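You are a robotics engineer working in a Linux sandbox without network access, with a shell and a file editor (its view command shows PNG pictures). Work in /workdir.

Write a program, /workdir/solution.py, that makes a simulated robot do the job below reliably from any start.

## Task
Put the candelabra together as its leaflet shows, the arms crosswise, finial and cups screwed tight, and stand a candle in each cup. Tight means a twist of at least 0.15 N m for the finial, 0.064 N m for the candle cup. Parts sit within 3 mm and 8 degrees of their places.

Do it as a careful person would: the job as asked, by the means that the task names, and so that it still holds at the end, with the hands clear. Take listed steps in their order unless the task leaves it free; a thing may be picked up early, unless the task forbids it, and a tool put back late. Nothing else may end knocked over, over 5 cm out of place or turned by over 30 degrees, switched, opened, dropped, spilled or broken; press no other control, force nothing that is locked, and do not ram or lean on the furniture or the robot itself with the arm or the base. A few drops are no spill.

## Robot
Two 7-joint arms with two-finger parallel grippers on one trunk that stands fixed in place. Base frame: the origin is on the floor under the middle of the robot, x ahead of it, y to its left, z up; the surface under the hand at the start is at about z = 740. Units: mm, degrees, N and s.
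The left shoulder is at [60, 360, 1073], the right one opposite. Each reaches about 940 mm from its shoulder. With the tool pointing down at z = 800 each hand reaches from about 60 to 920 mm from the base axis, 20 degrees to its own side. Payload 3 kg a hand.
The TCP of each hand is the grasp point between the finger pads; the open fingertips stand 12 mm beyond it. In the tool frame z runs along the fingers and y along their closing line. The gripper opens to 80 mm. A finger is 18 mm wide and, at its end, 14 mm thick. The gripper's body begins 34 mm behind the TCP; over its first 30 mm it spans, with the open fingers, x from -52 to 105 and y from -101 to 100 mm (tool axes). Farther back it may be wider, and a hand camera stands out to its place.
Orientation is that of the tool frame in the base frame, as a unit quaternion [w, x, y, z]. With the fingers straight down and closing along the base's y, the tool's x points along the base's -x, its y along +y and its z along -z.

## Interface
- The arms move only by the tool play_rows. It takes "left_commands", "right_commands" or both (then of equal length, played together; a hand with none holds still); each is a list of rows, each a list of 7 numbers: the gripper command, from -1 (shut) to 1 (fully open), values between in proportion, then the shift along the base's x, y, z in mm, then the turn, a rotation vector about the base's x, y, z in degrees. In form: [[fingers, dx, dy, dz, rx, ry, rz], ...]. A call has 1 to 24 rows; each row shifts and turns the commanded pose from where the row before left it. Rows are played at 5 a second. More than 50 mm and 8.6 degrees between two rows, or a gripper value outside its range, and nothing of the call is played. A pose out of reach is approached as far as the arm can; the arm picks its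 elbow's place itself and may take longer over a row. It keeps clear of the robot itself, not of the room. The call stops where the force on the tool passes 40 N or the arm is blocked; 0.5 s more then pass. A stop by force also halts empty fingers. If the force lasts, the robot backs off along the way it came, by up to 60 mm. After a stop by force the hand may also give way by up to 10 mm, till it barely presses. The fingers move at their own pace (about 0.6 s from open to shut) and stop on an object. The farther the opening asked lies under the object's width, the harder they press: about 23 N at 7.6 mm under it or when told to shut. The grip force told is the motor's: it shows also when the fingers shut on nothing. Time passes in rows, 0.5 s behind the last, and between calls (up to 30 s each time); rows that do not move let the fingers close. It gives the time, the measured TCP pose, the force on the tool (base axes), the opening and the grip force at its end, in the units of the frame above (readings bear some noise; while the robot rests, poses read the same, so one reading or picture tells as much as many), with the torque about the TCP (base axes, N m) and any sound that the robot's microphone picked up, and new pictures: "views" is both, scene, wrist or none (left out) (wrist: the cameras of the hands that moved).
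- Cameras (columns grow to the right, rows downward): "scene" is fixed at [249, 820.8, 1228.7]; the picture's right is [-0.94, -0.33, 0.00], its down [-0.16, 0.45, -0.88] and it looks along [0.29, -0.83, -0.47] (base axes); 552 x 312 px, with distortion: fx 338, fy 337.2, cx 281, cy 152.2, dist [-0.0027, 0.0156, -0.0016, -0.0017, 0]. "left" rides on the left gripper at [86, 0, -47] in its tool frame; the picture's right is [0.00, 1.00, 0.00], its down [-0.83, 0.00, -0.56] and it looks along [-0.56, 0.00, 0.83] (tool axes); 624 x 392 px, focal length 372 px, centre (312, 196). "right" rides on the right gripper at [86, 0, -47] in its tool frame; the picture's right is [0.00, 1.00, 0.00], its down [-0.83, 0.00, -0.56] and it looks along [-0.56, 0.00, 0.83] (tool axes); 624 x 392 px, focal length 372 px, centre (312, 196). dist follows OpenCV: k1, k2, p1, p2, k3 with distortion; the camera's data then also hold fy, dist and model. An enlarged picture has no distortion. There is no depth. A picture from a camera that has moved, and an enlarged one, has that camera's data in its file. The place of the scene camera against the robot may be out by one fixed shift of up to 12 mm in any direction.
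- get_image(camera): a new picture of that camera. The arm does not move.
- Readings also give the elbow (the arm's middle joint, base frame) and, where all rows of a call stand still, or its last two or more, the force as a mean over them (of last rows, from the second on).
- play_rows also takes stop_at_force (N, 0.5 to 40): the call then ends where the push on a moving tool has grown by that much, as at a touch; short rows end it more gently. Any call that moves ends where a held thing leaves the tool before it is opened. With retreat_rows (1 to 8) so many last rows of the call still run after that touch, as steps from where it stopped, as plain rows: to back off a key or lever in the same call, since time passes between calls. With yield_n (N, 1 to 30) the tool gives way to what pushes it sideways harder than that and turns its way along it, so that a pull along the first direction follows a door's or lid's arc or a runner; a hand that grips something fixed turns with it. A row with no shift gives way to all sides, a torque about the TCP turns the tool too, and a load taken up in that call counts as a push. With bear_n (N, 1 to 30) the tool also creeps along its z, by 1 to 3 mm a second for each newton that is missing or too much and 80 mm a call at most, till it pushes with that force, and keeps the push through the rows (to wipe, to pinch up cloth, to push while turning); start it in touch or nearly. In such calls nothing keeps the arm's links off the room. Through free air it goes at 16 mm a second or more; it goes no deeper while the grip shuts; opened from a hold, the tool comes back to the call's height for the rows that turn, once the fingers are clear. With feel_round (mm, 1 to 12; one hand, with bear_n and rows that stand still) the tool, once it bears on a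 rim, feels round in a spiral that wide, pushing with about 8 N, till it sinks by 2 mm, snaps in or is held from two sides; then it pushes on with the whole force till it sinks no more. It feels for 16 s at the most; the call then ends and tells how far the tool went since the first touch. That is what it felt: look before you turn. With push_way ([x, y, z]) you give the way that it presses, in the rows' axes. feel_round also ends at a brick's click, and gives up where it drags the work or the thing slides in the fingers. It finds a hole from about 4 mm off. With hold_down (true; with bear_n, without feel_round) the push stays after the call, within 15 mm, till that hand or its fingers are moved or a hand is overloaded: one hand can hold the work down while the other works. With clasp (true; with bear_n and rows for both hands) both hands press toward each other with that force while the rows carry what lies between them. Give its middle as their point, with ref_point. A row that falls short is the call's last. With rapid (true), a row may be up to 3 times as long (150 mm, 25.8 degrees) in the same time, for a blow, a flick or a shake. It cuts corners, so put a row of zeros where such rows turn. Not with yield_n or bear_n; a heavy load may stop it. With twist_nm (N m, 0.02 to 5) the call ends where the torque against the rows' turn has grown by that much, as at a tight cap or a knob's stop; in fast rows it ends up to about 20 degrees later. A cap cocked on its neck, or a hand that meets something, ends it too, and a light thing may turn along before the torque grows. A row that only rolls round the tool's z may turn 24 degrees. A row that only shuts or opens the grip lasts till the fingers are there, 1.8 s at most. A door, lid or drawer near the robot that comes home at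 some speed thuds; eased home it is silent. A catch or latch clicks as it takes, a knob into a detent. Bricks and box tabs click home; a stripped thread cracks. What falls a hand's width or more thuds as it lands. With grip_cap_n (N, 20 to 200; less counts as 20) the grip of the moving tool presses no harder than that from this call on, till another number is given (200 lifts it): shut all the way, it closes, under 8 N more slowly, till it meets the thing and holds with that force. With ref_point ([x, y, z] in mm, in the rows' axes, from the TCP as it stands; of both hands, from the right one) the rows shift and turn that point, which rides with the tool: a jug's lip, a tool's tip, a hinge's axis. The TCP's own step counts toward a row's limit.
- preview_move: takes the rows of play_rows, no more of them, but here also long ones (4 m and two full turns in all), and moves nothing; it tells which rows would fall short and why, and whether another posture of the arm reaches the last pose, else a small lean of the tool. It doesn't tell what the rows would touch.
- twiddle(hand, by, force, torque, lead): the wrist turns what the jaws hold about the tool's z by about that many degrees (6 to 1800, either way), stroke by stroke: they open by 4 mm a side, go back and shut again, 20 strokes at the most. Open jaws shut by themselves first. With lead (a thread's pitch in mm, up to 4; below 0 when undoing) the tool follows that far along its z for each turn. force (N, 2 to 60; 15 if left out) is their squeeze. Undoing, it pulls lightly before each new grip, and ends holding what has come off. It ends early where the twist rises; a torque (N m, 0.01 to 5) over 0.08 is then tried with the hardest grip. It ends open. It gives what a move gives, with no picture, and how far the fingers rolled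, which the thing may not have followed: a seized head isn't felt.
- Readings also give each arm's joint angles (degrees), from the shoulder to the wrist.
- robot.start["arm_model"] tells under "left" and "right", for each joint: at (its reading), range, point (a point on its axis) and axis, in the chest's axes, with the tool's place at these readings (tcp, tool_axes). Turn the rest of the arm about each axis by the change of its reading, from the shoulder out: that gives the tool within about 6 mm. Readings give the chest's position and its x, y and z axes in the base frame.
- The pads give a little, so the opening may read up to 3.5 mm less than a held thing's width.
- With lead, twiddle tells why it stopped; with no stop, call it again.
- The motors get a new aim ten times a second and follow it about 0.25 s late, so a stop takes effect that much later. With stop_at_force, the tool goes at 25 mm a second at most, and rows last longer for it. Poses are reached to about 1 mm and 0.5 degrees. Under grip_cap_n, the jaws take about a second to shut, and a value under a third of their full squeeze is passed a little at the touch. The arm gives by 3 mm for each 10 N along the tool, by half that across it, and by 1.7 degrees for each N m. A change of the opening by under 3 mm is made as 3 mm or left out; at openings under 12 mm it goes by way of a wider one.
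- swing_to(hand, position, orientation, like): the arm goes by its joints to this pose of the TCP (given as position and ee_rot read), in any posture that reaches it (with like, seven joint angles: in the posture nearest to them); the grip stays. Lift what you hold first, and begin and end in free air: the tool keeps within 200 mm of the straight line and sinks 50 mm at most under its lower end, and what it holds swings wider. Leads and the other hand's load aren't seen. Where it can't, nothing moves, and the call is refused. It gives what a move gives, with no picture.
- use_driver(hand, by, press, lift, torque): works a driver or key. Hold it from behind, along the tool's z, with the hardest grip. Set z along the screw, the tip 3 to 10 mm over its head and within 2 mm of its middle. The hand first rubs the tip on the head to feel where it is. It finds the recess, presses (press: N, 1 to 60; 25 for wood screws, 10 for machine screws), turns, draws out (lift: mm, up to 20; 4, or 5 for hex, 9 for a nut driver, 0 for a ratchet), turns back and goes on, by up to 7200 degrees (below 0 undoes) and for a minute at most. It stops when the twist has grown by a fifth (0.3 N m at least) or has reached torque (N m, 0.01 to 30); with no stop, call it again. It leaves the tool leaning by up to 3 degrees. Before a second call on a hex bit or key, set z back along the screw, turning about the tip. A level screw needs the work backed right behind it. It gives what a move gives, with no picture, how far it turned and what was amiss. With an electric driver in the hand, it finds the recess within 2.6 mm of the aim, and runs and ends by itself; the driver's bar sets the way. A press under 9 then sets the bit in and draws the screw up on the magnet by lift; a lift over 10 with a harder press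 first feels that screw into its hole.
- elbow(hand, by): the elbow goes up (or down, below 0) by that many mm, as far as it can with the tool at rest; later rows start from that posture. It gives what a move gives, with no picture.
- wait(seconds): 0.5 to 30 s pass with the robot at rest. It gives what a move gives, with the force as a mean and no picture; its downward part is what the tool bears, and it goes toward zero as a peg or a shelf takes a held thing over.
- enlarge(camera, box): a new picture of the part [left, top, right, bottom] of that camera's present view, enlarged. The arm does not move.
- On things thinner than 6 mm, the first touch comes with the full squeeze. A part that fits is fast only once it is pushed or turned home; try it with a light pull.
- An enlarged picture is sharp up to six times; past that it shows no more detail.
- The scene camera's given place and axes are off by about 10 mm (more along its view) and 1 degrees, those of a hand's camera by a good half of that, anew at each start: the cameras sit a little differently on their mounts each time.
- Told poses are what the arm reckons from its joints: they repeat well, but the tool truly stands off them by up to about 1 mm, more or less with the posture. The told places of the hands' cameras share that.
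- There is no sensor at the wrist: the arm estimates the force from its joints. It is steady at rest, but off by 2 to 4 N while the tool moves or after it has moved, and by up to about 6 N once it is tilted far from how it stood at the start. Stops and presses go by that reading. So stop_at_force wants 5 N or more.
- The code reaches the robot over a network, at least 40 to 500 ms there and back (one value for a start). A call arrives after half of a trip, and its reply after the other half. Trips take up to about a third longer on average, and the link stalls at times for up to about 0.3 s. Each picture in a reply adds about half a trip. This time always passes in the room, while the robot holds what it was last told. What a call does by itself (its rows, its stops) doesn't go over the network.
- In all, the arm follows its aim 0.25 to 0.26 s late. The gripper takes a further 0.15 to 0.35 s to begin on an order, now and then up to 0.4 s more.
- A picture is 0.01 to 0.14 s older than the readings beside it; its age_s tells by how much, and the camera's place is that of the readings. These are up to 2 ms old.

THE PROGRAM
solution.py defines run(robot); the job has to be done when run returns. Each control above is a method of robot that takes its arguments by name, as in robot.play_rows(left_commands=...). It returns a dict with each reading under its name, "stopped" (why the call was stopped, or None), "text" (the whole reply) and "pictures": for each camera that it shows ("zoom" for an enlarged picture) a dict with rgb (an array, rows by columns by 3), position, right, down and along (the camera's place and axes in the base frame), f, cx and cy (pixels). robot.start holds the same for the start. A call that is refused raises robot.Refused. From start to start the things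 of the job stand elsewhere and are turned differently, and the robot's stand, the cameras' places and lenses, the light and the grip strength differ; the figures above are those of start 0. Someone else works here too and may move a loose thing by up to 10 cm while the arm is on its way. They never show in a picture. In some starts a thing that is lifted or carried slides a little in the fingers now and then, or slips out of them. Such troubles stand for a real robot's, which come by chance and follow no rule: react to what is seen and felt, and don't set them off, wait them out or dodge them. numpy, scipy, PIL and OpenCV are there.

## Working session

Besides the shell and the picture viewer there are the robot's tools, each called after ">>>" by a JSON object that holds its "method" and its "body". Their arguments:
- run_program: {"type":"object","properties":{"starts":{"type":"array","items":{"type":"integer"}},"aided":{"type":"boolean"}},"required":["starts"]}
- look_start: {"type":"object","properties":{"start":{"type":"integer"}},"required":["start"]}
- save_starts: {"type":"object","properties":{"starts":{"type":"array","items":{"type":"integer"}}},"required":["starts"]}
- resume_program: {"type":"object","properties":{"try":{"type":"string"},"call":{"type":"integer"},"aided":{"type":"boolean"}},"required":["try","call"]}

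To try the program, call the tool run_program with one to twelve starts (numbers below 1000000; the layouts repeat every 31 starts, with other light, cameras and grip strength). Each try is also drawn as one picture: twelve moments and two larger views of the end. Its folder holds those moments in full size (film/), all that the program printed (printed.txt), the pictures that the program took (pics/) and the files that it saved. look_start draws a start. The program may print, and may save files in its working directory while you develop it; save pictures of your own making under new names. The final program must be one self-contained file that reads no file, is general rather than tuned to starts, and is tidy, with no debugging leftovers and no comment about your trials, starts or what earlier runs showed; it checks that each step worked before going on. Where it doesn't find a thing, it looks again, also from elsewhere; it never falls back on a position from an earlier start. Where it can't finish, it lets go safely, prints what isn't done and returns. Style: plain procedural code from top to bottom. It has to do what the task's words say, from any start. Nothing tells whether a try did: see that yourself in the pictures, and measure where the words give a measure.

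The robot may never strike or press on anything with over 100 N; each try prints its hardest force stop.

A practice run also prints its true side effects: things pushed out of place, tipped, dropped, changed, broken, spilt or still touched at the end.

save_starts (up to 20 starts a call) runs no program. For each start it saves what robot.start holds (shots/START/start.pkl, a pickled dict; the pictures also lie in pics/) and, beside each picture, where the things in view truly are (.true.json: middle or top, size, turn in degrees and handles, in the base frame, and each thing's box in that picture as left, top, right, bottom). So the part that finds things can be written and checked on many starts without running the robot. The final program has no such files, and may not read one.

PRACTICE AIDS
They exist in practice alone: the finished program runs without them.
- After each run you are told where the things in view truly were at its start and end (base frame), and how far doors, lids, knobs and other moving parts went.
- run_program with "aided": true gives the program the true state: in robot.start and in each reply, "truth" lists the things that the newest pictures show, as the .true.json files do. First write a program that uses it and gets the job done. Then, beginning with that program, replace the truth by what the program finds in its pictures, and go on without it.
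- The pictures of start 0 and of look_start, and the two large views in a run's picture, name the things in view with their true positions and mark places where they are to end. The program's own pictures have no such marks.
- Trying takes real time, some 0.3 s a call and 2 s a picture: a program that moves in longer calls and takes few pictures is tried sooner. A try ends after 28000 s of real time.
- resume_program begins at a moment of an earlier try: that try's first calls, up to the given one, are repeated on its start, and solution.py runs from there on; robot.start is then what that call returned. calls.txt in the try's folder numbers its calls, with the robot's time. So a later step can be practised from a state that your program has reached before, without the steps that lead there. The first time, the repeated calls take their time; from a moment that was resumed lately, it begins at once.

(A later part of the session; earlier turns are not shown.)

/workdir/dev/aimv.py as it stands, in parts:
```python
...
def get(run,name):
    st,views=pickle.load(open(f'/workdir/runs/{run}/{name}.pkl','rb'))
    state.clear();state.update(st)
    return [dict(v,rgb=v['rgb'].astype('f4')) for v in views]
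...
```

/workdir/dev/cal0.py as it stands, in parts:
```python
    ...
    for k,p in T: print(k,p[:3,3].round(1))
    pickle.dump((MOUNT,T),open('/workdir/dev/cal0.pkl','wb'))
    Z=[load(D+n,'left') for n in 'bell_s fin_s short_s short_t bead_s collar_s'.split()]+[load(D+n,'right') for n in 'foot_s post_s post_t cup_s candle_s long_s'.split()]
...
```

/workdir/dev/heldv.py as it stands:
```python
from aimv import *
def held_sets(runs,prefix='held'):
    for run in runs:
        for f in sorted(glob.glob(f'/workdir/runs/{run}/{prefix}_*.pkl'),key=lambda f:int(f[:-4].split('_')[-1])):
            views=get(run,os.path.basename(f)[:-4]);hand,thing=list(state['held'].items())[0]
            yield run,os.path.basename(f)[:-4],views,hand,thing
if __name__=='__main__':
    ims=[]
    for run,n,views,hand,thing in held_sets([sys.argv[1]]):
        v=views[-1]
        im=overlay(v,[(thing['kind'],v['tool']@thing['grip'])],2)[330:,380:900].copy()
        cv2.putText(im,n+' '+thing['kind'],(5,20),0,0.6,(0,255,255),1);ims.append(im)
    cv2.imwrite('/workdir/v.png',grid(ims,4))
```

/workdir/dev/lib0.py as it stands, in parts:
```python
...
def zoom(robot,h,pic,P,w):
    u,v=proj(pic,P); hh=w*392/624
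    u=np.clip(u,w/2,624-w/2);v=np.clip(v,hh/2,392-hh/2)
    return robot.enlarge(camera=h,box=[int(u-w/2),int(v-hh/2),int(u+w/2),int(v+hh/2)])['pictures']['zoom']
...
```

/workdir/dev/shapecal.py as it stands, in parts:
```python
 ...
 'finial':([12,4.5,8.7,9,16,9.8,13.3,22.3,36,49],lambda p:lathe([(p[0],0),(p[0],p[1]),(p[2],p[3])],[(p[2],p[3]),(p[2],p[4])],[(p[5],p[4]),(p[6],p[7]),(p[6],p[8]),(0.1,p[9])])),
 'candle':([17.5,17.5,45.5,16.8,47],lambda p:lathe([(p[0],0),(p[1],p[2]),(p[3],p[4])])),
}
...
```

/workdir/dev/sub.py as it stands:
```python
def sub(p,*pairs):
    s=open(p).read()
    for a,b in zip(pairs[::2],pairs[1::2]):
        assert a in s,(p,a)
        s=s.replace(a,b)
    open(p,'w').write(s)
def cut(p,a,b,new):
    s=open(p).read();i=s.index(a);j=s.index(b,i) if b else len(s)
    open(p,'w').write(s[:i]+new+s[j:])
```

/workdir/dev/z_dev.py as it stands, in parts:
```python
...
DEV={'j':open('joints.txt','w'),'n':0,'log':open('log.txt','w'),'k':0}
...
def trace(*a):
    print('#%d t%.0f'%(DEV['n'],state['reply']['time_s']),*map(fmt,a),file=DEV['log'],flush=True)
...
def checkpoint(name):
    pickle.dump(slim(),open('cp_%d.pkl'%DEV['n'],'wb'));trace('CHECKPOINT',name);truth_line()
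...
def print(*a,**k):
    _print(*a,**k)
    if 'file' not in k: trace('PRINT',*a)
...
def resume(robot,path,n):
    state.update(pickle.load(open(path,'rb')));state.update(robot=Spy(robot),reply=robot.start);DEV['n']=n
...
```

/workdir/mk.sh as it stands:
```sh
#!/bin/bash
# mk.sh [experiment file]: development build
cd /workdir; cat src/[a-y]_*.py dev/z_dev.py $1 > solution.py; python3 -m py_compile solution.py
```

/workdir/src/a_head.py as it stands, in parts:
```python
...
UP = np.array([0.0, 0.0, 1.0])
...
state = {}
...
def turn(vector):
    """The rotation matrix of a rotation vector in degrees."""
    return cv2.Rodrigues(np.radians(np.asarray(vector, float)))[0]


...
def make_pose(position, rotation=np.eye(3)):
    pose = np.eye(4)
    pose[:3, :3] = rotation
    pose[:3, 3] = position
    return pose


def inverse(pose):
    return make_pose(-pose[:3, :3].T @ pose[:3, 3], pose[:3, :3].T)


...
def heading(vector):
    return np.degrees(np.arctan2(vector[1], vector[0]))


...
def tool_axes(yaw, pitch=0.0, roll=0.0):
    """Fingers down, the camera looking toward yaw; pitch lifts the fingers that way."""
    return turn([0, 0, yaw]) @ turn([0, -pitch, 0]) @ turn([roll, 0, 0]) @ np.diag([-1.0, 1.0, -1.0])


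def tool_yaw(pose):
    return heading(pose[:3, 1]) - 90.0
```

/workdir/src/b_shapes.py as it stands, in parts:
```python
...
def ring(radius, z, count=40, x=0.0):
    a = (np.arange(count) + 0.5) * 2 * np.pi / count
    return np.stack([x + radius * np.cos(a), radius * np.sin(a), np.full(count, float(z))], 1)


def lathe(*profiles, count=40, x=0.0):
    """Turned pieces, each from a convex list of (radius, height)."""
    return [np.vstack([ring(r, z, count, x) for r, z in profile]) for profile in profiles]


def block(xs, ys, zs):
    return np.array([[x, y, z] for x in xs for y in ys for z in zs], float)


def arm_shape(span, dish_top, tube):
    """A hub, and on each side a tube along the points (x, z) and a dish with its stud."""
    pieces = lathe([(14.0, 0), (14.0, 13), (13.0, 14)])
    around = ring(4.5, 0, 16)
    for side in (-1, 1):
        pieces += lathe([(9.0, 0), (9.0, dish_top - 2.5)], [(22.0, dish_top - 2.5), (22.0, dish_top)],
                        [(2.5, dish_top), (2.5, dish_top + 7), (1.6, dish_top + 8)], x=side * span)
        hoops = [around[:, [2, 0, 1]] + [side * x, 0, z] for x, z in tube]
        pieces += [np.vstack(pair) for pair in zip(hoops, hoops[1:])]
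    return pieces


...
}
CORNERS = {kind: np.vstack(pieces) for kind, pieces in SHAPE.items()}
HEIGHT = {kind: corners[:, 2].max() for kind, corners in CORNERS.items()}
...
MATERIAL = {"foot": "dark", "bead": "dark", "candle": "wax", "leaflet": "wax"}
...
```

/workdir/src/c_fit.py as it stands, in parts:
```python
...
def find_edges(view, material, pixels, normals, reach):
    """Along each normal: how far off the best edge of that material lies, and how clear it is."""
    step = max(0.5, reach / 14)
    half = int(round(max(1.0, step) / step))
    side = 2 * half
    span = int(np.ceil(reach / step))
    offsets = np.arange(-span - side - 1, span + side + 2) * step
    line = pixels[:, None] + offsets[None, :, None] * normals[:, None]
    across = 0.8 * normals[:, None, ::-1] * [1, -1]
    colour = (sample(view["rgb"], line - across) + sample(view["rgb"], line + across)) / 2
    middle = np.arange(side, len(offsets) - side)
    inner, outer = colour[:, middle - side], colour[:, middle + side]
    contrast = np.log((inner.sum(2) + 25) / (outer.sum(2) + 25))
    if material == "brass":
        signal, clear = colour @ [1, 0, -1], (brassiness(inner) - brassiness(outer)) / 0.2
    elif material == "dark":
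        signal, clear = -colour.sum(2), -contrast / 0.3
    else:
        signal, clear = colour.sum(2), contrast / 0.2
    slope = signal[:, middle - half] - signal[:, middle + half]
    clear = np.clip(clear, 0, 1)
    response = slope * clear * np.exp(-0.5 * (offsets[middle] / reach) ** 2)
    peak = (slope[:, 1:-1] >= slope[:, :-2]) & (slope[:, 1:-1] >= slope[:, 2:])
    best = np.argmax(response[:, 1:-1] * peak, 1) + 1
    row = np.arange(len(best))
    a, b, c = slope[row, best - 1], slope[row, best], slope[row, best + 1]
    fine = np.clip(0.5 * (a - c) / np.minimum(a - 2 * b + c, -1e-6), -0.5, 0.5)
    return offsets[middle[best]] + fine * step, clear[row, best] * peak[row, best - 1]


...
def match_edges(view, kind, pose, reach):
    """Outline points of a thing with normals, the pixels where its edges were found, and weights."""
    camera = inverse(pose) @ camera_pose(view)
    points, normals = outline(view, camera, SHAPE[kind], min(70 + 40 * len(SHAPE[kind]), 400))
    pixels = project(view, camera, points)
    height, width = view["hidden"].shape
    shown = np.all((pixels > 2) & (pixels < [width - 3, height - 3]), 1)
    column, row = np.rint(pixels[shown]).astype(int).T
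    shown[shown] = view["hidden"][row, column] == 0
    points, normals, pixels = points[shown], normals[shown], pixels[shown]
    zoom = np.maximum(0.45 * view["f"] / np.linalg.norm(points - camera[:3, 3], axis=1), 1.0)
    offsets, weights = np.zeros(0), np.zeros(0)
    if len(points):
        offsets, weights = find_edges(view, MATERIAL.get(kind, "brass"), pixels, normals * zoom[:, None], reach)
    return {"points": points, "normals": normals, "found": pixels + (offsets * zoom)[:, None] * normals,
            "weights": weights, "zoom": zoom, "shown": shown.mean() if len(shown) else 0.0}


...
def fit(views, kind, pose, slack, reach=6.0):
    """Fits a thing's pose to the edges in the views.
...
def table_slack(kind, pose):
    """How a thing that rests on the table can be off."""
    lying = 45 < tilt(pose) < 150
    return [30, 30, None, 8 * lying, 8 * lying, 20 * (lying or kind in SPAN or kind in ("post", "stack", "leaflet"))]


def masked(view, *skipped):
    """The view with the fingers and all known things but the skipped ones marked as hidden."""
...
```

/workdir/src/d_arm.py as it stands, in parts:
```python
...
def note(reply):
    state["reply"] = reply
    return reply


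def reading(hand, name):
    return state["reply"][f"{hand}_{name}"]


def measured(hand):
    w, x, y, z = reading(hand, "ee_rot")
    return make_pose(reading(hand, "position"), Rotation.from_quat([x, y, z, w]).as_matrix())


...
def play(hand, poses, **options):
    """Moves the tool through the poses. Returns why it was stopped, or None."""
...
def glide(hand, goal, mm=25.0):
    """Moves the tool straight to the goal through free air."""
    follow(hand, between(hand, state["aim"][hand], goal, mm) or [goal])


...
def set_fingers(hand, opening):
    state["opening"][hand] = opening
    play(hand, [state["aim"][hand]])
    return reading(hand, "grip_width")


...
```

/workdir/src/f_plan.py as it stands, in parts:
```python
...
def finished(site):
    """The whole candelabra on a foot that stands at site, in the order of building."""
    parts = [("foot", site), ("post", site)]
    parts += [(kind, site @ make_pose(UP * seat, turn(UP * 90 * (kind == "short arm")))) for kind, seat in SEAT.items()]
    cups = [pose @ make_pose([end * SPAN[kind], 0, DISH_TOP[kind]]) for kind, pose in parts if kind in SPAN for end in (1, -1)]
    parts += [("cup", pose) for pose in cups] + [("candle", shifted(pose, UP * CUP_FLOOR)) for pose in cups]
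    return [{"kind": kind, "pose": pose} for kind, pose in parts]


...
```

View /workdir/v_long.png

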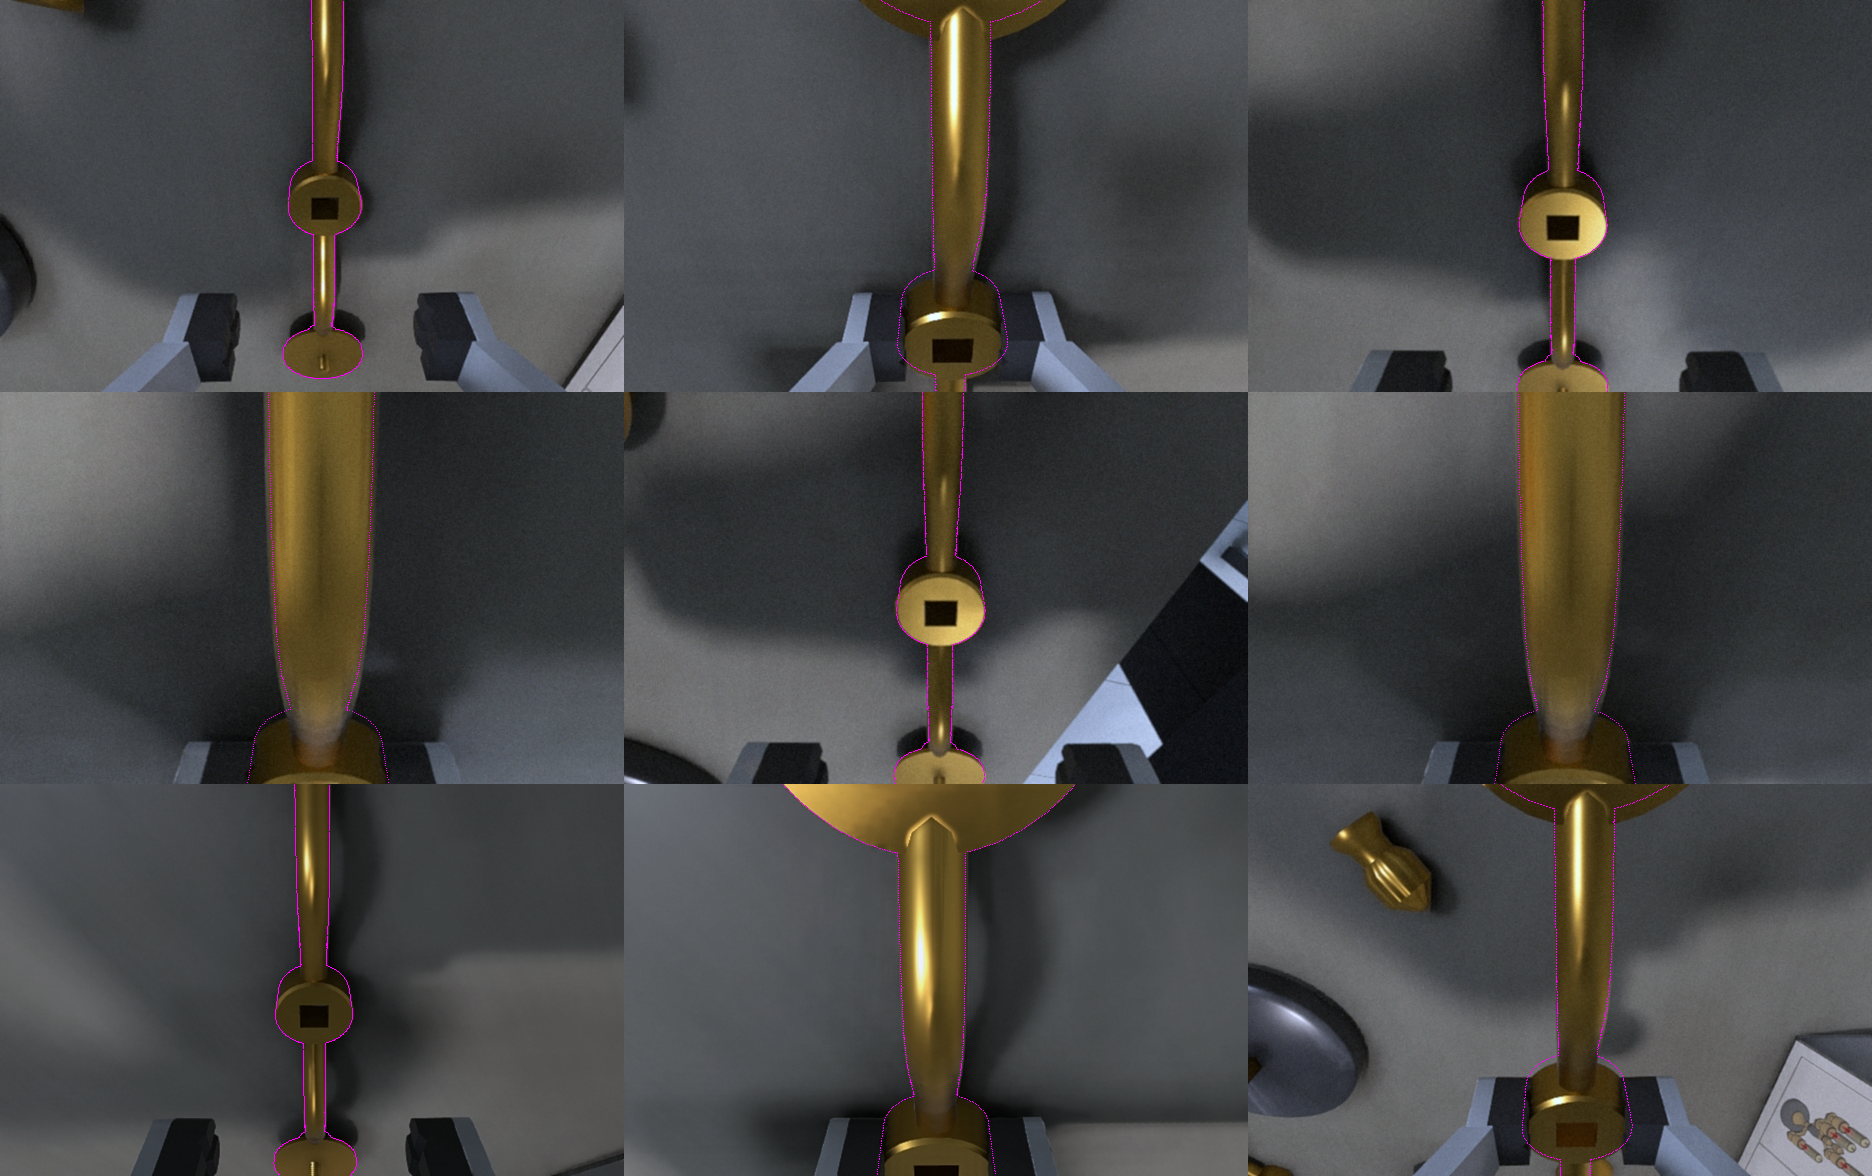

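View /workdir/v_cand.png

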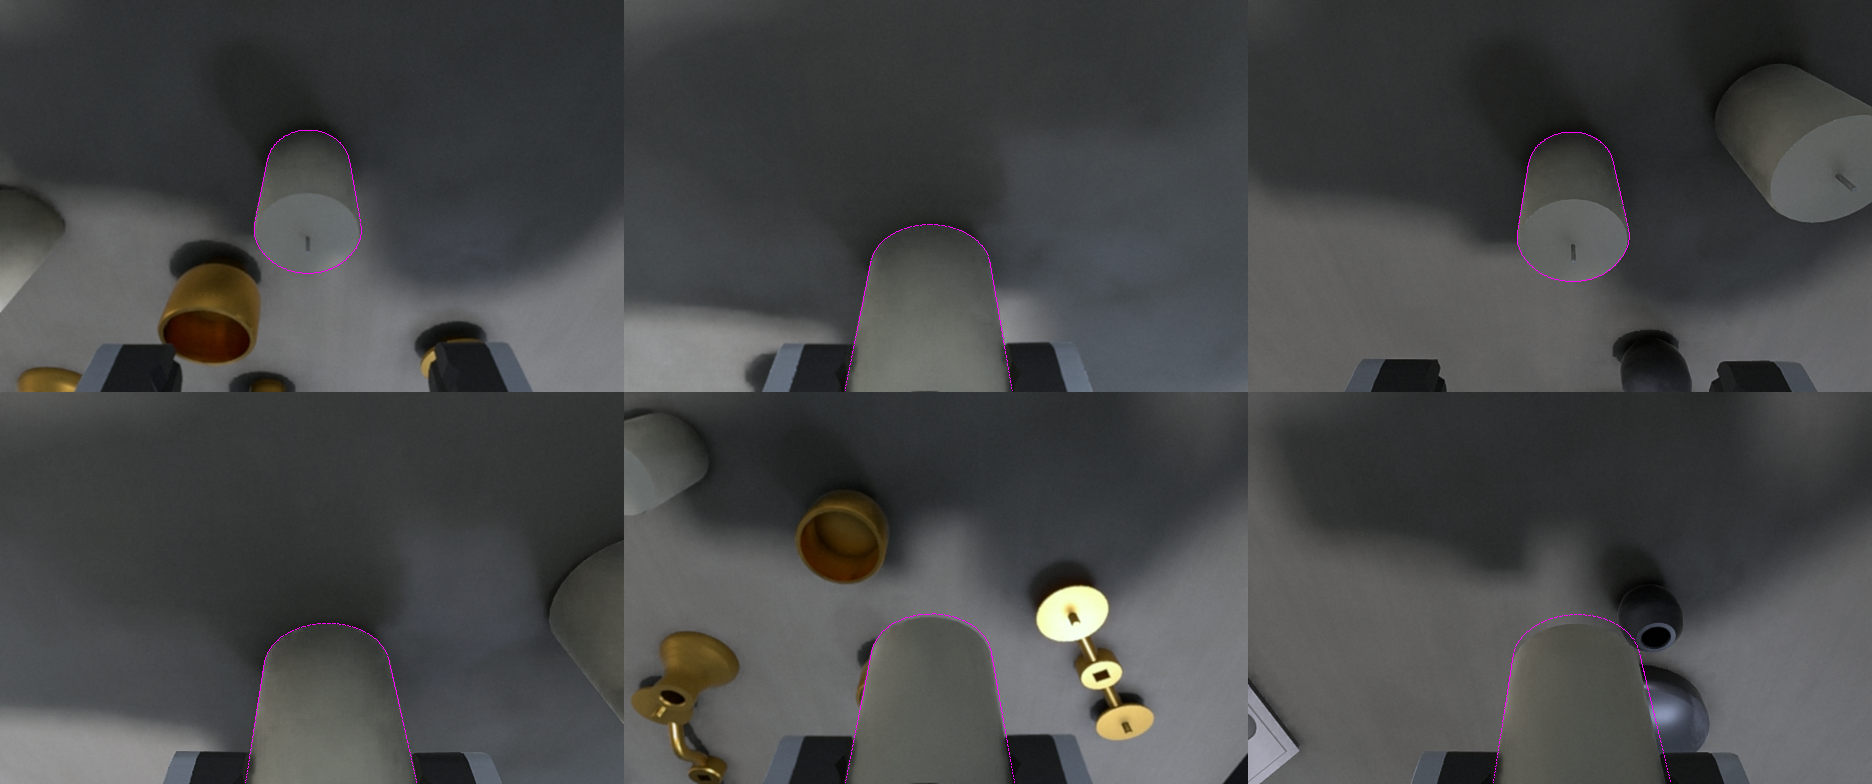

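```bash
cd /workdir; cat > /tmp/ed.py <<'EOF'
import sys;sys.path.insert(0,'/workdir/dev')
from sub import *
cut('src/b_shapes.py','def arm_shape','CORNERS = {','''def arm_shape(span, tube):
    """A hub, and on each side a tube along the points (x, z) and a dish with its stud."""
    pieces = lathe([(14.5, 0), (14.5, 13.2), (13.7, 14)])
    around = ring(4.7, 0, 16)
    for side in (-1, 1):
        pieces += lathe([(9.0, 0), (9.0, 12)], [(22.0, 12), (22.0, DISH_TOP)],
                        [(2.9, DISH_TOP), (2.9, 21), (2.0, 22)], x=side * span)
        hoops = [around[:, [2, 0, 1]] + [side * x, 0, z] for x, z in tube]
        pieces += [np.vstack(pair) for pair in zip(hoops, hoops[1:])]
    return pieces


SPAN = {"long arm": 100.0, "short arm": 64.0}
DISH_TOP = 14.0
POST = (lathe([(7.07, 20), (7.07, 127), (5.7, 128)], count=4)
        + lathe([(2.9, 128), (2.9, 143.8), (2.0, 145)], count=24))
SHAPE = {
    "foot": lathe([(64, 0), (64, 16), (60, 20)], count=72),
    "post": POST,
    "tip": lathe([(7.07, 119), (7.07, 127), (5.7, 128)], count=4) + POST[1:],
    "stack": POST,
    "bell cover": lathe([(27.6, 0), (27.6, 3), (22.4, 10), (15.5, 17)], [(15.5, 17), (12.5, 25)],
                        [(12.5, 25), (13.6, 36)]),
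    "long arm": arm_shape(100, [(12, 7), (26, 9), (44, 17.5), (52, 19), (62, 17.3), (84, 8.2), (94, 7)]),
    "bead": lathe([(10.7, 0), (15.3, 5), (18.1, 11), (18.9, 18), (18.1, 25), (15.3, 31), (10.7, 36)]),
    "short arm": arm_shape(64, [(12, 7), (58, 7)]),
    "collar": lathe([(11.8, 0), (15.4, 3.3), (15.4, 9), (11.8, 12.2)]),
    "finial": lathe([(12.2, 0), (12.2, 3.5), (8.7, 9.4)], [(8.7, 9.4), (8.7, 16.4)],
                    [(9.6, 16.4), (13.5, 22.8), (13.5, 35.6), (0.1, 49.3)]),
    "cup": lathe([(12.2, 0), (12.2, 11)], [(17, 11), (20, 13.7), (21.4, 18), (21.7, 37.5), (21.1, 39)]),
    "candle": lathe([(18, 0), (18, 44)]),
    "leaflet": [np.vstack([block((0, 190), (-210, 210), (0, 5)), block((125,), (-210, 210), (262,))])],
}
''')
sub('src/c_fit.py','''    else:
        signal, clear = colour.sum(2), contrast / 0.2
    slope = signal[:, middle - half] - signal[:, middle + half]
''','''    else:
        signal, clear = colour.sum(2), contrast / 0.2
    slope = signal[:, middle - half] - signal[:, middle + half]
    if material == "shaded wax":
        slope, clear = np.abs(slope), np.abs(clear) * 1.6
''','''        offsets, weights = find_edges(view, MATERIAL.get(kind, "brass"), pixels, normals * zoom[:, None], reach)
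''','''        shaded = kind == "candle" and np.linalg.norm(camera[:3, 3]) < 230
        material = "shaded wax" if shaded else MATERIAL.get(kind, "brass")
        offsets, weights = find_edges(view, material, pixels, normals * zoom[:, None], reach)
''')
sub('src/f_plan.py','DISH_TOP[kind]','DISH_TOP')
sub('src/h_job.py','DISH_TOP[kind]','DISH_TOP')
sub('dev/shapecal.py',"'candle':([17.5,17.5,45.5,16.8,47],lambda p:lathe([(p[0],0),(p[1],p[2]),(p[3],p[4])])),","'candle':([18,44],lambda p:lathe([(p[0],0),(p[0],p[1])])),")
EOF
python3 /tmp/ed.py; cd dev; python3 shapecal.py candle 022_start2 022_start5
cat > t8.py <<'EOF'
from heldv import *
import re
for run,n,views,hand,thing in held_sets(sys.argv[1:]):
    k=thing['kind']
    pose=thing['pose'];held=state['held'].pop(hand)
    v=masked(views[0],thing);p,s,_=fit([v],k,pose,table_slack(k,pose),8)
    state['held'][hand]=held
    g0=inverse(views[1]['tool'])@p
    loc=dict(masked(views[1],thing),tool=np.eye(4))
    g,s2,_=fit([loc],k,thing['grip'],[4,1,0.3,0.3,0.3,3*(k in SPAN or k=='post')],8)
    print(run[4:],n,k,'old',thing['grip'][:3,3].round(1),'hover',g0[:3,3].round(1),round(s,2),'held',g[:3,3].round(1),round(s2,2),'yaw',round(heading(g0[:3,0]),1),round(heading(g[:3,0]),1))
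EOF
python3 t8.py 022_start0 022_start2 022_start4 022_start5
```

```text
candle [18.0, 43.7] sd [0.1, 0.4] support [0.8, 0.98, 0.89, 0.94, 0.97, 0.48]
start0 held_111 bell cover old [ 0.2 -0.2 38.4] hover [-0.4  0.2 38.5] 0.98 held [-0.3 -0.3 38.3] 0.97 yaw -32.5 -32.5
start2 held_70 short arm old [-0.1  0.  14.2] hover [ 0.  -0.4 14.2] 0.95 held [-0.1  0.1 14.1] 0.99 yaw -0.1 0.0
start2 held_92 post old [  0.7  -0.2 115.4] hover [  0.8   0.4 115.4] 0.76 held [  0.7   0.5 115.4] 1.0 yaw 89.9 91.3
start2 held_147 bell cover old [-0.1  0.  39.1] hover [-0.6  0.5 39. ] 0.91 held [-0.4 -0.  39.1] 0.88 yaw 165.2 165.2
start2 held_173 long arm old [ 0.1 -0.1 13.4] hover [-2.6 -0.4 13.3] 0.95 held [-2.4 -0.1 13.2] 1.0 yaw -0.2 -0.1
start2 held_194 bead old [-0.3 -0.1 25.2] hover [-0.1 -0.7 25.3] 0.82 held [ 2.1  1.7 25.2] 0.47 yaw 90.0 90.0
start2 held_220 short arm old [ 0.2 -0.  13.7] hover [-0.4 -0.2 13.8] 0.84 held [-1.  -0.2 14. ] 1.0 yaw -179.7 -179.7
start2 held_246 collar old [ 0.1  0.  13.6] hover [ 0.2 -0.4 13.5] 0.96 held [ 0.1  0.  13.1] 1.0 yaw -81.2 -81.2
start2 held_267 finial old [28.3  0.   0.1] hover [28.2  0.5 -0.7] 0.97 held [28.7  0.2 -0.1] 1.0 yaw -76.8 -68.9
start2 held_287 finial old [-23.8  -0.   17.2] hover [-23.5  -0.4  17.3] 0.84 held [-23.6   0.1  17.2] 0.8 yaw 9.2 5.9
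start2 held_308 finial old [ 0.5  0.2 31.9] hover [ 0.2  1.  31.9] 0.88 held [ 0.4  0.2 31.8] 0.83 yaw -60.2 -60.2
start2 held_333 cup old [ 0.8  0.  34.8] hover [ 0.2  0.2 34.8] 0.96 held [ 0.3 -0.  34.8] 1.0 yaw 168.1 168.1
start2 held_354 candle old [-0.5  0.1 41.4] hover [-0.9  0.4 41.1] 0.75 held [-1.7 -0.  41.3] 1.0 yaw -90.1 -90.1
start4 held_69 long arm old [-0.5  0.1 13.8] hover [-1.8  0.4 13.7] 0.9 held [-0.5 -0.  13.5] 0.89 yaw -179.9 179.8
start4 held_90 post old [-81.7  -0.1  82.5] hover [-81.9   0.6  81.9] 0.99 held [-84.7   0.5  82.5] 0.0 yaw 0.3 -0.7
start4 held_160 bell cover old [ 0.7 -0.1 38.6] hover [ 0.2 -0.1 38.7] 0.97 held [ 0.1 -0.2 38.7] 0.95 yaw -131.5 -131.5
start4 held_186 long arm old [ 0.1 -0.1 13.7] hover [-1.2  0.3 13.7] 0.92 held [-1.3 -0.2 13.6] 0.97 yaw -179.8 -179.8
start4 held_207 bead old [-0.2  0.  25.2] hover [-0.3 -0.3 25.3] 0.75 held [-1.2 -0.1 25.2] 0.72 yaw -70.2 -70.2
start4 held_235 short arm old [-0.1  0.  14.3] hover [-0.6  0.2 14.3] 0.98 held [-0.3 -0.2 14.3] 0.99 yaw 0.2 0.2
start4 held_255 collar old [-0.5  0.  13.5] hover [-0.4  0.4 13.6] 0.95 held [-0.3 -0.1 13.5] 1.0 yaw -76.9 -76.9
start5 held_69 post old [ 1.00e-01 -2.00e-01  1.15e+02] hover [  0.2  -0.5 114.9] 0.93 held [-1.00e-01 -5.00e-01  1.15e+02] 1.0 yaw 180.0 179.9
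start5 held_133 bell cover old [ 0.4 -0.1 39.2] hover [-0.  -0.1 38.8] 0.97 held [ 0.1 -0.2 39.2] 0.97 yaw -32.4 -32.4
start5 held_154 long arm old [-0.2 -0.  14.7] hover [-1.1 -0.5 14.7] 0.99 held [-0.9 -0.3 14.6] 1.0 yaw -0.1 0.0
start5 held_178 bead old [-0.9  0.1 25.3] hover [-1.  -0.1 25.2] 0.75 held [-1.4  0.2 25.3] 0.83 yaw -89.9 -89.9
start5 held_202 short arm old [ 0.2  0.  14.2] hover [-0.3 -0.4 14.4] 0.99 held [-0.5 -0.1 14.3] 1.0 yaw 180.0 180.0
start5 held_223 collar old [ 0.1 -0.  13.9] hover [ 0.3  0.1 13.8] 0.93 held [ 0.1 -0.1 13.9] 1.0 yaw -91.5 -91.5
start5 held_244 finial old [-23.8  -0.   15.9] hover [-23.4   1.2  15.9] 0.87 held [-23.2   0.   15.9] 0.93 yaw -0.1 -2.0
start5 held_265 finial old [-0.   0.1 31.7] hover [-0.3  0.4 31.6] 0.9 held [-0.1 -0.  31.7] 0.9 yaw -25.1 -25.1
start5 held_298 cup old [ 0.1  0.1 35.4] hover [-0.  -0.9 35.4] 0.96 held [ 0.2 -0.4 35.3] 1.0 yaw -148.5 -148.5
start5 held_319 candle old [ 0.5  0.  41.4] hover [-1.5  0.3 41.5] 0.89 held [-2.1 -0.2 41.1] 0.92 yaw -89.9 -89.9
```

```bash
cd /workdir; cat dev/e10.py dev/e11.py; for r in 016 017 018; do echo == $r; grep -iE "twiddle|twist" runs/${r}_start3/log.txt runs/${r}_start3/printed.txt | cut -c20-420 | head -14; done
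```

```text
def experiment(robot):
    resume(robot,'/workdir/runs/016_start3/cp_270.pkl',270)
    r=state['robot'];h='left'
    def tl(t):
        note(r.wait(seconds=0.5))
        r.get_image(camera='scene')
        T={t['name']:t for t in DEV['truth']}
        trace(t,measured(h)[:3,3],'yaw',tool_yaw(measured(h)),'F',reading(h,'ft_force'),'T',reading(h,'ft_torque'),'w',reading(h,'grip_width'),reading(h,'gripper_force'),[(n[-6:],T[n]['yaw'],T[n]['foot_top_z'][0]) for n in('finial','candelabra foot') if n in T])
    def tw(**k):
        t0=state['reply']['time_s']
        reply=note(r.twiddle(hand=h,**k));state['aim'][h]=measured(h)
        trace('twiddle',k,'dt',reply['time_s']-t0,[l for l in reply["text"].split("\n") if not l.startswith(("left_", "right_", "chest", "time"))]);tl('  ');return reply
    tl('start')
    tw(by=100,lead=1);tw(by=100,lead=1);tw(by=30,lead=1)
    for i in range(5):
        if 'stopped' in tw(by=1800,lead=1)['text']:break
    state['opening'][h]=36
    y=tool_yaw(state['aim'][h])
    glide(h,make_pose(state['aim'][h][:3,3],tool_axes(40)))
    tl('open');set_fingers(h,0);tl('shut')
    play(h,[state['aim'][h]]*3,bear_n=22);state['aim'][h]=measured(h);tl('bear')
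    for i in range(26):
        a=state['aim'][h]
        play(h,[make_pose(a[:3,3],turn([0,0,-3 if i<12 else -6])@a[:3,:3])]*2);tl('turn %d'%i)
def experiment(robot):
    resume(robot,'/workdir/runs/016_start3/cp_354.pkl',354)
    r=state['robot'];h='right';state['held']={}
    def tl(t):
        note(r.wait(seconds=0.5))
        r.get_image(camera='scene')
        T=DEV['truth']
        cup=min([t for t in T if t['name']=='candle cup'],key=lambda t:np.hypot(*(t['centre'][:2]-measured(h)[:2,3])))
        foot=[t for t in T if 'foot' in t['name']][0]
        trace(t,measured(h)[:3,3],'yaw',tool_yaw(measured(h)),'F',reading(h,'ft_force'),'T',reading(h,'ft_torque')[2],'w',reading(h,'grip_width'),reading(h,'gripper_force'),'cup',cup['centre'],cup['yaw'],cup['foot_top_z'][0],'foot',foot['centre'],foot['yaw'])
    def tw(**k):
        t0=state['reply']['time_s']
        reply=note(r.twiddle(hand=h,**k));state['aim'][h]=measured(h)
        trace('twiddle',k,'dt',reply['time_s']-t0,[l for l in reply["text"].split("\n") if not l.startswith(("left_", "right_", "chest", "time","stops so"))]);tl('  ');return reply
    tl('start')
    set_fingers(h,54);tl('opened')
    centre=np.array([583.5,-2.5,measured(h)[2,3]])
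    base=81+180*round((tool_yaw(measured(h))-81)/180)
    for i in range(16):
        state['opening'][h]=54
        glide(h,make_pose([*centre[:2],state['aim'][h][2,3]],tool_axes(base+45)))
        if 'stopped' in tw(by=90,lead=1,torque=0.12)['text']:break
    state['opening'][h]=54
    glide(h,make_pose(state['aim'][h][:3,3],tool_axes(base+40)))
    tl('open');set_fingers(h,0);tl('shut')
    for i in range(14):
        a=state['aim'][h]
        play(h,[make_pose(a[:3,3],turn([0,0,-2])@a[:3,:3])]*2);tl('turn %d'%i)
    checkpoint('end')
== 016
.txt:#271 t470 twiddle ['stops so far: 2, the hardest at 41 N', 'fingers rolled: 1090.0', 'strokes: 7']
.txt:#272 t537 twiddle ['stops so far: 2, the hardest at 41 N', 'fingers rolled: 900.0', 'strokes: 6']
.txt:#273 t584 twiddle ['stops so far: 2, the hardest at 41 N', 'fingers rolled: 364.0', 'strokes: 5', 'stopped: the twist at the wrist rose to the torque asked for']
.txt:#300 t705 twiddle ['stops so far: 2, the hardest at 41 N', 'fingers rolled: 242.0', 'strokes: 6']
.txt:#301 t718 twiddle ['stops so far: 2, the hardest at 41 N', 'fingers rolled: 1.0', 'strokes: 2', 'stopped: the twist at the wrist rose to the torque asked for']
.txt:#328 t770 twiddle ['stops so far: 2, the hardest at 41 N', 'fingers rolled: 64.0', 'strokes: 3', 'stopped: the twist at the wrist rose to the torque asked for']
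.txt:#355 t880 twiddle ['stops so far: 2, the hardest at 41 N', 'fingers rolled: 910.0', 'strokes: 6']
.txt:#356 t907 twiddle ['stops so far: 2, the hardest at 41 N', 'fingers rolled: 136.0', 'strokes: 3', 'stopped: the twist at the wrist rose to the torque asked for']
.txt:#382 t981 twiddle ['stops so far: 2, the hardest at 41 N', 'fingers rolled: 216.0', 'strokes: 4', 'stopped: the grip shut on nothing']
.txt:#383 t983 twiddle ['stops so far: 2, the hardest at 41 N', 'fingers rolled: 0.0', 'strokes: 0', 'stopped: the jaws are shut, and hold nothing']
.txt:#384 t985 twiddle ['stops so far: 2, the hardest at 41 N', 'fingers rolled: 0.0', 'strokes: 0', 'stopped: the jaws are shut, and hold nothing']
== 017
.txt:#273 t410 twiddle {'by': 100, 'lead': 1} dt 7.40 ['stops so far: 2, the hardest at 41 N', 'fingers rolled: 100.0', 'strokes: 2']
.txt:#276 t428 twiddle {'by': 100, 'lead': 1} dt 16.60 ['stops so far: 2, the hardest at 41 N', 'fingers rolled: 100.0', 'strokes: 3']
.txt:#279 t435 twiddle {'by': 30, 'lead': 1} dt 6.30 ['stops so far: 2, the hardest at 41 N', 'fingers rolled: 30.0', 'strokes: 1']
.txt:#282 t502 twiddle {'by': 1800, 'lead': 1} dt 66.20 ['stops so far: 2, the hardest at 41 N', 'fingers rolled: 920.0', 'strokes: 6']
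.txt:#285 t568 twiddle {'by': 1800, 'lead': 1} dt 64.10 ['stops so far: 2, the hardest at 41 N', 'fingers rolled: 900.0', 'strokes: 6']
.txt:#288 t613 twiddle {'by': 1800, 'lead': 1} dt 44.60 ['stops so far: 2, the hardest at 41 N', 'fingers rolled: 248.0', 'strokes: 5', 'stopped: it turns too hard, or the strokes slip, at about 0.46 N m']
== 018
.txt:#361 t836 twiddle {'by': 90, 'lead': 1, 'torque': 0.12} dt 22.60 ['fingers rolled: 90.0', 'strokes: 2']
.txt:#365 t862 twiddle {'by': 90, 'lead': 1, 'torque': 0.12} dt 22.60 ['fingers rolled: 90.0', 'strokes: 2']
.txt:#369 t880 twiddle {'by': 90, 'lead': 1, 'torque': 0.12} dt 15.00 ['fingers rolled: 90.0', 'strokes: 2']
.txt:#373 t898 twiddle {'by': 90, 'lead': 1, 'torque': 0.12} dt 14.40 ['fingers rolled: 90.0', 'strokes: 2']
.txt:#377 t915 twiddle {'by': 90, 'lead': 1, 'torque': 0.12} dt 14.50 ['fingers rolled: 90.0', 'strokes: 2']
.txt:#381 t933 twiddle {'by': 90, 'lead': 1, 'torque': 0.12} dt 14.80 ['fingers rolled: 90.0', 'strokes: 2']
.txt:#385 t951 twiddle {'by': 90, 'lead': 1, 'torque': 0.12} dt 14.60 ['fingers rolled: 90.0', 'strokes: 2']
.txt:#389 t969 twiddle {'by': 90, 'lead': 1, 'torque': 0.12} dt 14.90 ['fingers rolled: 90.0', 'strokes: 2']
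.txt:#393 t986 twiddle {'by': 90, 'lead': 1, 'torque': 0.12} dt 14.50 ['fingers rolled: 90.0', 'strokes: 2']
.txt:#397 t1004 twiddle {'by': 90, 'lead': 1, 'torque': 0.12} dt 14.70 ['fingers rolled: 90.0', 'strokes: 2']
.txt:#401 t1021 twiddle {'by': 90, 'lead': 1, 'torque': 0.12} dt 14.40 ['fingers rolled: 90.0', 'strokes: 2']
.txt:#405 t1047 twiddle {'by': 90, 'lead': 1, 'torque': 0.12} dt 22.50 ['fingers rolled: 44.0', 'strokes: 3', 'stopped: the twist at the wrist rose to the torque asked for']
```

```bash
cd /workdir; tail -22 runs/018_start3/log.txt | cut -c1-230; grep -E "turn|bear|shut|open" runs/017_start3/log.txt | cut -c1-200 | head -24; ls runs/016_start3; cat runs/016_start3/*.json 2>/dev/null | head -c 1500
```

```text
#401 t1021 twiddle {'by': 90, 'lead': 1, 'torque': 0.12} dt 14.40 ['fingers rolled: 90.0', 'strokes: 2']
#403 t1022    [583.1, -1.6, 895.7] yaw -84.08 F [0.0, 0.1, 2.0] T -0.10 w 63.80 0.20 cup [583.0, -2.0, 880.0] 20.00 860.00 foot [573.0, -66.0, 812.0] -99.00
#405 t1047 twiddle {'by': 90, 'lead': 1, 'torque': 0.12} dt 22.50 ['fingers rolled: 44.0', 'strokes: 3', 'stopped: the twist at the wrist rose to the torque asked for']
#407 t1048    [583.1, -1.9, 895.9] yaw -82.71 F [0.6, 1.2, -0.2] T -0.04 w 63.80 0.20 cup [583.0, -2.0, 879.0] -68.00 860.00 foot [573.0, -66.0, 812.0] -99.00
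#410 t1051 open [583.0, -1.5, 895.8] yaw -58.98 F [0.3, 0.4, 0.8] T 0.02 w 53.90 0.00 cup [583.0, -2.0, 879.0] -68.00 860.00 foot [573.0, -66.0, 812.0] -99.00
#413 t1054 shut [582.9, -1.6, 895.8] yaw -58.98 F [0.3, 0.5, 0.9] T 0.04 w 42.40 30.00 cup [583.0, -2.0, 879.0] -68.00 860.00 foot [573.0, -66.0, 812.0] -99.00
#416 t1056 turn 0 [583.0, -1.6, 895.8] yaw -60.77 F [0.4, 0.4, 0.9] T 0.08 w 42.40 30.60 cup [583.0, -2.0, 879.0] -70.00 860.00 foot [573.0, -66.0, 812.0] -99.00
#419 t1058 turn 1 [583.1, -1.6, 895.8] yaw -62.26 F [1.6, -0.4, 1.2] T 0.35 w 42.40 29.90 cup [583.0, -2.0, 879.0] -72.00 860.00 foot [572.0, -66.0, 812.0] -100.00
#422 t1061 turn 2 [583.6, -1.9, 895.8] yaw -64.11 F [2.4, -2.4, 0.9] T 0.43 w 42.60 29.70 cup [584.0, -3.0, 879.0] -73.00 860.00 foot [572.0, -66.0, 812.0] -100.00
#425 t1063 turn 3 [583.5, -1.3, 895.7] yaw -66.08 F [1.1, 1.1, 0.3] T 0.42 w 42.70 30.00 cup [584.0, -3.0, 879.0] -73.00 860.00 foot [572.0, -66.0, 812.0] -101.00
#428 t1065 turn 4 [585.3, -4.0, 895.9] yaw -68.30 F [5.1, -1.0, 0.5] T 0.42 w 42.70 30.40 cup [586.0, -5.0, 880.0] -75.00 860.00 foot [572.0, -68.0, 813.0] -103.00
#431 t1067 turn 5 [585.8, -5.0, 895.8] yaw -70.78 F [3.8, -4.6, 1.7] T 0.24 w 42.70 29.80 cup [586.0, -7.0, 880.0] -77.00 860.00 foot [569.0, -69.0, 813.0] -105.00
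#434 t1070 turn 6 [585.7, -5.4, 895.8] yaw -72.59 F [3.2, -4.3, 2.0] T 0.25 w 42.70 30.00 cup [586.0, -7.0, 880.0] -79.00 860.00 foot [568.0, -70.0, 813.0] -107.00
#437 t1072 turn 7 [585.3, -5.8, 895.9] yaw -74.89 F [1.9, -4.1, 1.7] T 0.21 w 42.70 30.10 cup [586.0, -8.0, 880.0] -81.00 860.00 foot [565.0, -70.0, 814.0] -109.00
#440 t1074 turn 8 [585.3, -5.4, 895.8] yaw -76.76 F [1.4, -4.4, 0.8] T 0.30 w 42.70 30.00 cup [586.0, -7.0, 880.0] -83.00 859.00 foot [563.0, -69.0, 814.0] -111.00
#443 t1076 turn 9 [584.9, -5.3, 895.9] yaw -78.80 F [2.3, -3.2, 0.8] T 0.28 w 42.70 29.60 cup [586.0, -7.0, 880.0] -85.00 859.00 foot [560.0, -69.0, 815.0] -113.00
#446 t1078 turn 10 [584.5, -5.4, 896.0] yaw -80.92 F [1.5, -3.7, 1.5] T 0.25 w 42.70 30.30 cup [585.0, -8.0, 880.0] -87.00 859.00 foot [558.0, -69.0, 815.0] -115.00
#449 t1081 turn 11 [584.8, -5.1, 896.0] yaw -82.78 F [1.7, -4.6, 1.0] T 0.30 w 42.70 29.90 cup [585.0, -7.0, 880.0] -89.00 859.00 foot [556.0, -68.0, 815.0] -117.00
#452 t1083 turn 12 [584.4, -5.3, 896.4] yaw -84.73 F [1.9, -4.6, 0.9] T 0.22 w 42.70 29.60 cup [585.0, -8.0, 880.0] -91.00 859.00 foot [554.0, -67.0, 816.0] -119.00
#455 t1085 turn 13 [584.9, -5.1, 896.2] yaw -86.84 F [1.2, -4.4, 0.3] T 0.20 w 42.70 30.20 cup [585.0, -8.0, 880.0] -93.00 859.00 foot [552.0, -67.0, 816.0] -121.00
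#455 t1085 CHECKPOINT end
#455 t1085   truth a foot[552, -67] y-121 t4 z738.0  cover[553, -68] y79 t4 z762.0 ng arm[552, -67] y-31 t4 z794.0 k bead[551, -66] y35 t4 z812.0 rt arm[552, -64] y59 t4 z844.0 collar[552, -63] y-64 t4 z862.0 finial[552, -62] y-12
#288 t613 twiddle {'by': 1800, 'lead': 1} dt 44.60 ['stops so far: 2, the hardest at 41 N', 'fingers rolled: 248.0', 'strokes: 5', 'stopped: it turns too hard, or the strokes slip, at about 0.46 N m']
#293 t618 open [575.4, -61.0, 908.0] yaw 40.13 F [0.3, 0.6, -1.4] T [-0.05, 0.09, -0.01] w 36.30 0.00 [('finial', -38.0, 872.0), ('a foot', -103.0, 740.0)]
#296 t621 shut [575.0, -60.5, 908.0] yaw 39.99 F [-2.5, 2.8, 0.9] T [-0.02, 0.11, -0.06] w 25.80 29.60 [('finial', -38.0, 872.0), ('a foot', -102.0, 740.0)]
#299 t623 bear [575.1, -60.7, 907.9] yaw 39.88 F [-8.2, 6.7, 21.0] T [0.18, 0.08, -0.09] w 25.80 30.80 [('finial', -38.0, 872.0), ('a foot', -102.0, 740.0)]
#302 t626 turn 0 [575.3, -60.7, 907.4] yaw 37.45 F [-7.5, 5.5, 20.1] T [0.24, 0.22, 0.09] w 25.80 29.90 [('finial', -38.0, 872.0), ('a foot', -102.0, 740.0)]
#305 t628 turn 1 [575.3, -61.0, 906.7] yaw 34.55 F [-5.8, 6.8, 17.8] T [0.09, 0.29, 0.29] w 25.80 30.10 [('finial', -38.0, 872.0), ('a foot', -103.0, 740.0)]
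#308 t630 turn 2 [575.7, -60.9, 906.1] yaw 31.80 F [-6.2, 6.3, 14.6] T [0.06, 0.18, 0.29] w 25.90 30.20 [('finial', -39.0, 872.0), ('a foot', -103.0, 740.0)]
#311 t632 turn 3 [575.8, -60.9, 905.7] yaw 28.49 F [-6.0, 4.8, 15.3] T [0.36, 0.09, 0.39] w 26.00 29.90 [('finial', -40.0, 872.0), ('a foot', -103.0, 740.0)]
#314 t634 turn 4 [576.1, -60.8, 905.1] yaw 25.41 F [-5.0, 5.0, 13.1] T [0.24, 0.21, 0.18] w 26.20 30.20 [('finial', -41.0, 872.0), ('a foot', -103.0, 740.0)]
#317 t637 turn 5 [576.4, -60.8, 904.6] yaw 22.48 F [-5.6, 5.7, 15.4] T [0.16, 0.08, 0.22] w 26.30 30.10 [('finial', -41.0, 872.0), ('a foot', -103.0, 740.0)]
#320 t639 turn 6 [576.3, -60.6, 903.9] yaw 19.34 F [-3.1, 4.4, 13.6] T [0.09, 0.14, 0.12] w 26.50 30.30 [('finial', -41.0, 872.0), ('a foot', -103.0, 740.0)]
#323 t641 turn 7 [576.3, -60.7, 903.5] yaw 16.44 F [-6.4, 3.9, 12.0] T [0.34, -0.03, 0.03] w 26.30 30.80 [('finial', -41.0, 872.0), ('a foot', -103.0, 740.0)]
#326 t643 turn 8 [576.3, -61.1, 903.1] yaw 13.21 F [-4.5, 4.7, 13.3] T [0.16, 0.06, 0.17] w 26.20 29.60 [('finial', -41.0, 872.0), ('a foot', -103.0, 740.0)]
#329 t646 turn 9 [576.7, -60.9, 902.8] yaw 10.33 F [-1.9, -0.9, 10.0] T [0.16, -0.04, 0.19] w 26.20 30.30 [('finial', -41.0, 872.0), ('a foot', -103.0, 740.0)]
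#332 t648 turn 10 [576.9, -60.8, 902.7] yaw 7.45 F [-1.2, 0.4, 11.2] T [0.13, -0.08, 0.21] w 26.00 29.90 [('finial', -41.0, 872.0), ('a foot', -103.0, 740.0)]
#335 t650 turn 11 [576.4, -60.9, 902.6] yaw 4.36 F [-2.1, 2.1, 9.1] T [0.19, 0.02, 0.21] w 25.80 29.70 [('finial', -41.0, 872.0), ('a foot', -103.0, 740.0)]
#338 t652 turn 12 [576.7, -61.0, 902.6] yaw -1.03 F [0.2, 1.2, 10.5] T [0.07, 0.27, 0.48] w 25.90 29.80 [('finial', -45.0, 872.0), ('a foot', -103.0, 740.0)]
#341 t655 turn 13 [577.1, -61.2, 902.6] yaw -6.77 F [-0.4, 1.3, 9.6] T [0.13, 0.1, 0.47] w 26.20 30.60 [('finial', -48.0, 872.0), ('a foot', -103.0, 740.0)]
#344 t657 turn 14 [578.2, -61.7, 902.6] yaw -13.33 F [-0.5, 1.1, 9.4] T [-0.04, 0.04, 0.43] w 26.60 29.70 [('finial', -49.0, 872.0), ('a foot', -103.0, 740.0)]
#347 t659 turn 15 [577.0, -61.5, 902.7] yaw -19.23 F [0.7, 1.9, 9.0] T [0.14, 0.08, 0.47] w 26.60 29.60 [('finial', -49.0, 872.0), ('a foot', -103.0, 740.0)]
#350 t661 turn 16 [577.8, -62.0, 902.6] yaw -25.18 F [2.4, -1.8, 8.3] T [0.06, 0.2, 0.28] w 26.50 29.40 [('finial', -49.0, 872.0), ('a foot', -103.0, 740.0)]
#353 t664 turn 17 [577.1, -61.9, 902.7] yaw -31.58 F [0.2, 0.3, 8.9] T [0.09, 0.17, 0.17] w 26.00 29.90 [('finial', -49.0, 872.0), ('a foot', -103.0, 740.0)]
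#356 t666 turn 18 [577.0, -62.1, 902.6] yaw -37.09 F [-0.9, 2.7, 9.4] T [-0.1, 0.12, 0.5] w 26.20 30.20 [('finial', -49.0, 872.0), ('a foot', -104.0, 740.0)]
#359 t668 turn 19 [577.4, -62.7, 902.7] yaw -42.96 F [2.3, -1.3, 9.6] T [0.04, 0.18, 0.42] w 26.60 30.70 [('finial', -50.0, 872.0), ('a foot', -104.0, 740.0)]
aim_111.pkl
aim_138.pkl
aim_163.pkl
aim_189.pkl
aim_211.pkl
aim_265.pkl
aim_293.pkl
aim_321.pkl
aim_348.pkl
aim_376.pkl
aim_404.pkl
aim_427.pkl
aim_450.pkl
aim_473.pkl
calls.txt
cp_121.pkl
cp_148.pkl
cp_173.pkl
cp_198.pkl
cp_219.pkl
cp_270.pkl
cp_277.pkl
cp_299.pkl
cp_305.pkl
cp_327.pkl
cp_332.pkl
cp_354.pkl
cp_360.pkl
cp_381.pkl
cp_388.pkl
cp_47.pkl
cp_96.pkl
film
film.png
log.txt
pics
printed.txt
solution.py
```

```bash
cd /workdir; cat > dev/e15.py <<'EOF'
def experiment(robot):
    resume(robot,'/workdir/runs/016_start3/cp_354.pkl',354)
    r=state['robot'];h='right';state['held']={}
    def tl(t):
        note(r.wait(seconds=0.5))
        r.get_image(camera='scene')
        T=DEV['truth']
        cup=min([t for t in T if t['name']=='candle cup'],key=lambda t:np.hypot(*(t['centre'][:2]-measured(h)[:2,3])))
        foot=[t for t in T if 'foot' in t['name']][0]
        trace(t,measured(h)[:3,3],'yaw',tool_yaw(measured(h)),'F',reading(h,'ft_force'),'T',reading(h,'ft_torque')[2],'cup',cup['centre'],cup['yaw'],cup['foot_top_z'][0],'foot',foot['centre'],foot['yaw'])
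    tl('start')
    set_fingers(h,54)
    centre=np.array([583.5,-2.5,measured(h)[2,3]])
    base=81+180*round((tool_yaw(measured(h))-81)/180)
    stops=0
    for i in range(16):
        state['opening'][h]=54
        glide(h,make_pose(centre,tool_axes(base+48)))
        set_fingers(h,0)
        a=state['aim'][h]
        s=play(h,[make_pose(a[:3,3]-UP*k*4/360,turn([0,0,-4*k])@a[:3,:3]) for k in range(1,25)],twist_nm=0.12)
        tl('stroke %d %s'%(i,s))
        stops+=bool(s)
        set_fingers(h,54)
        if s: tl('  opened')
        if stops>3:break
    checkpoint('end')
EOF
./mk.sh dev/e15.py
```

```text
(no output)
```

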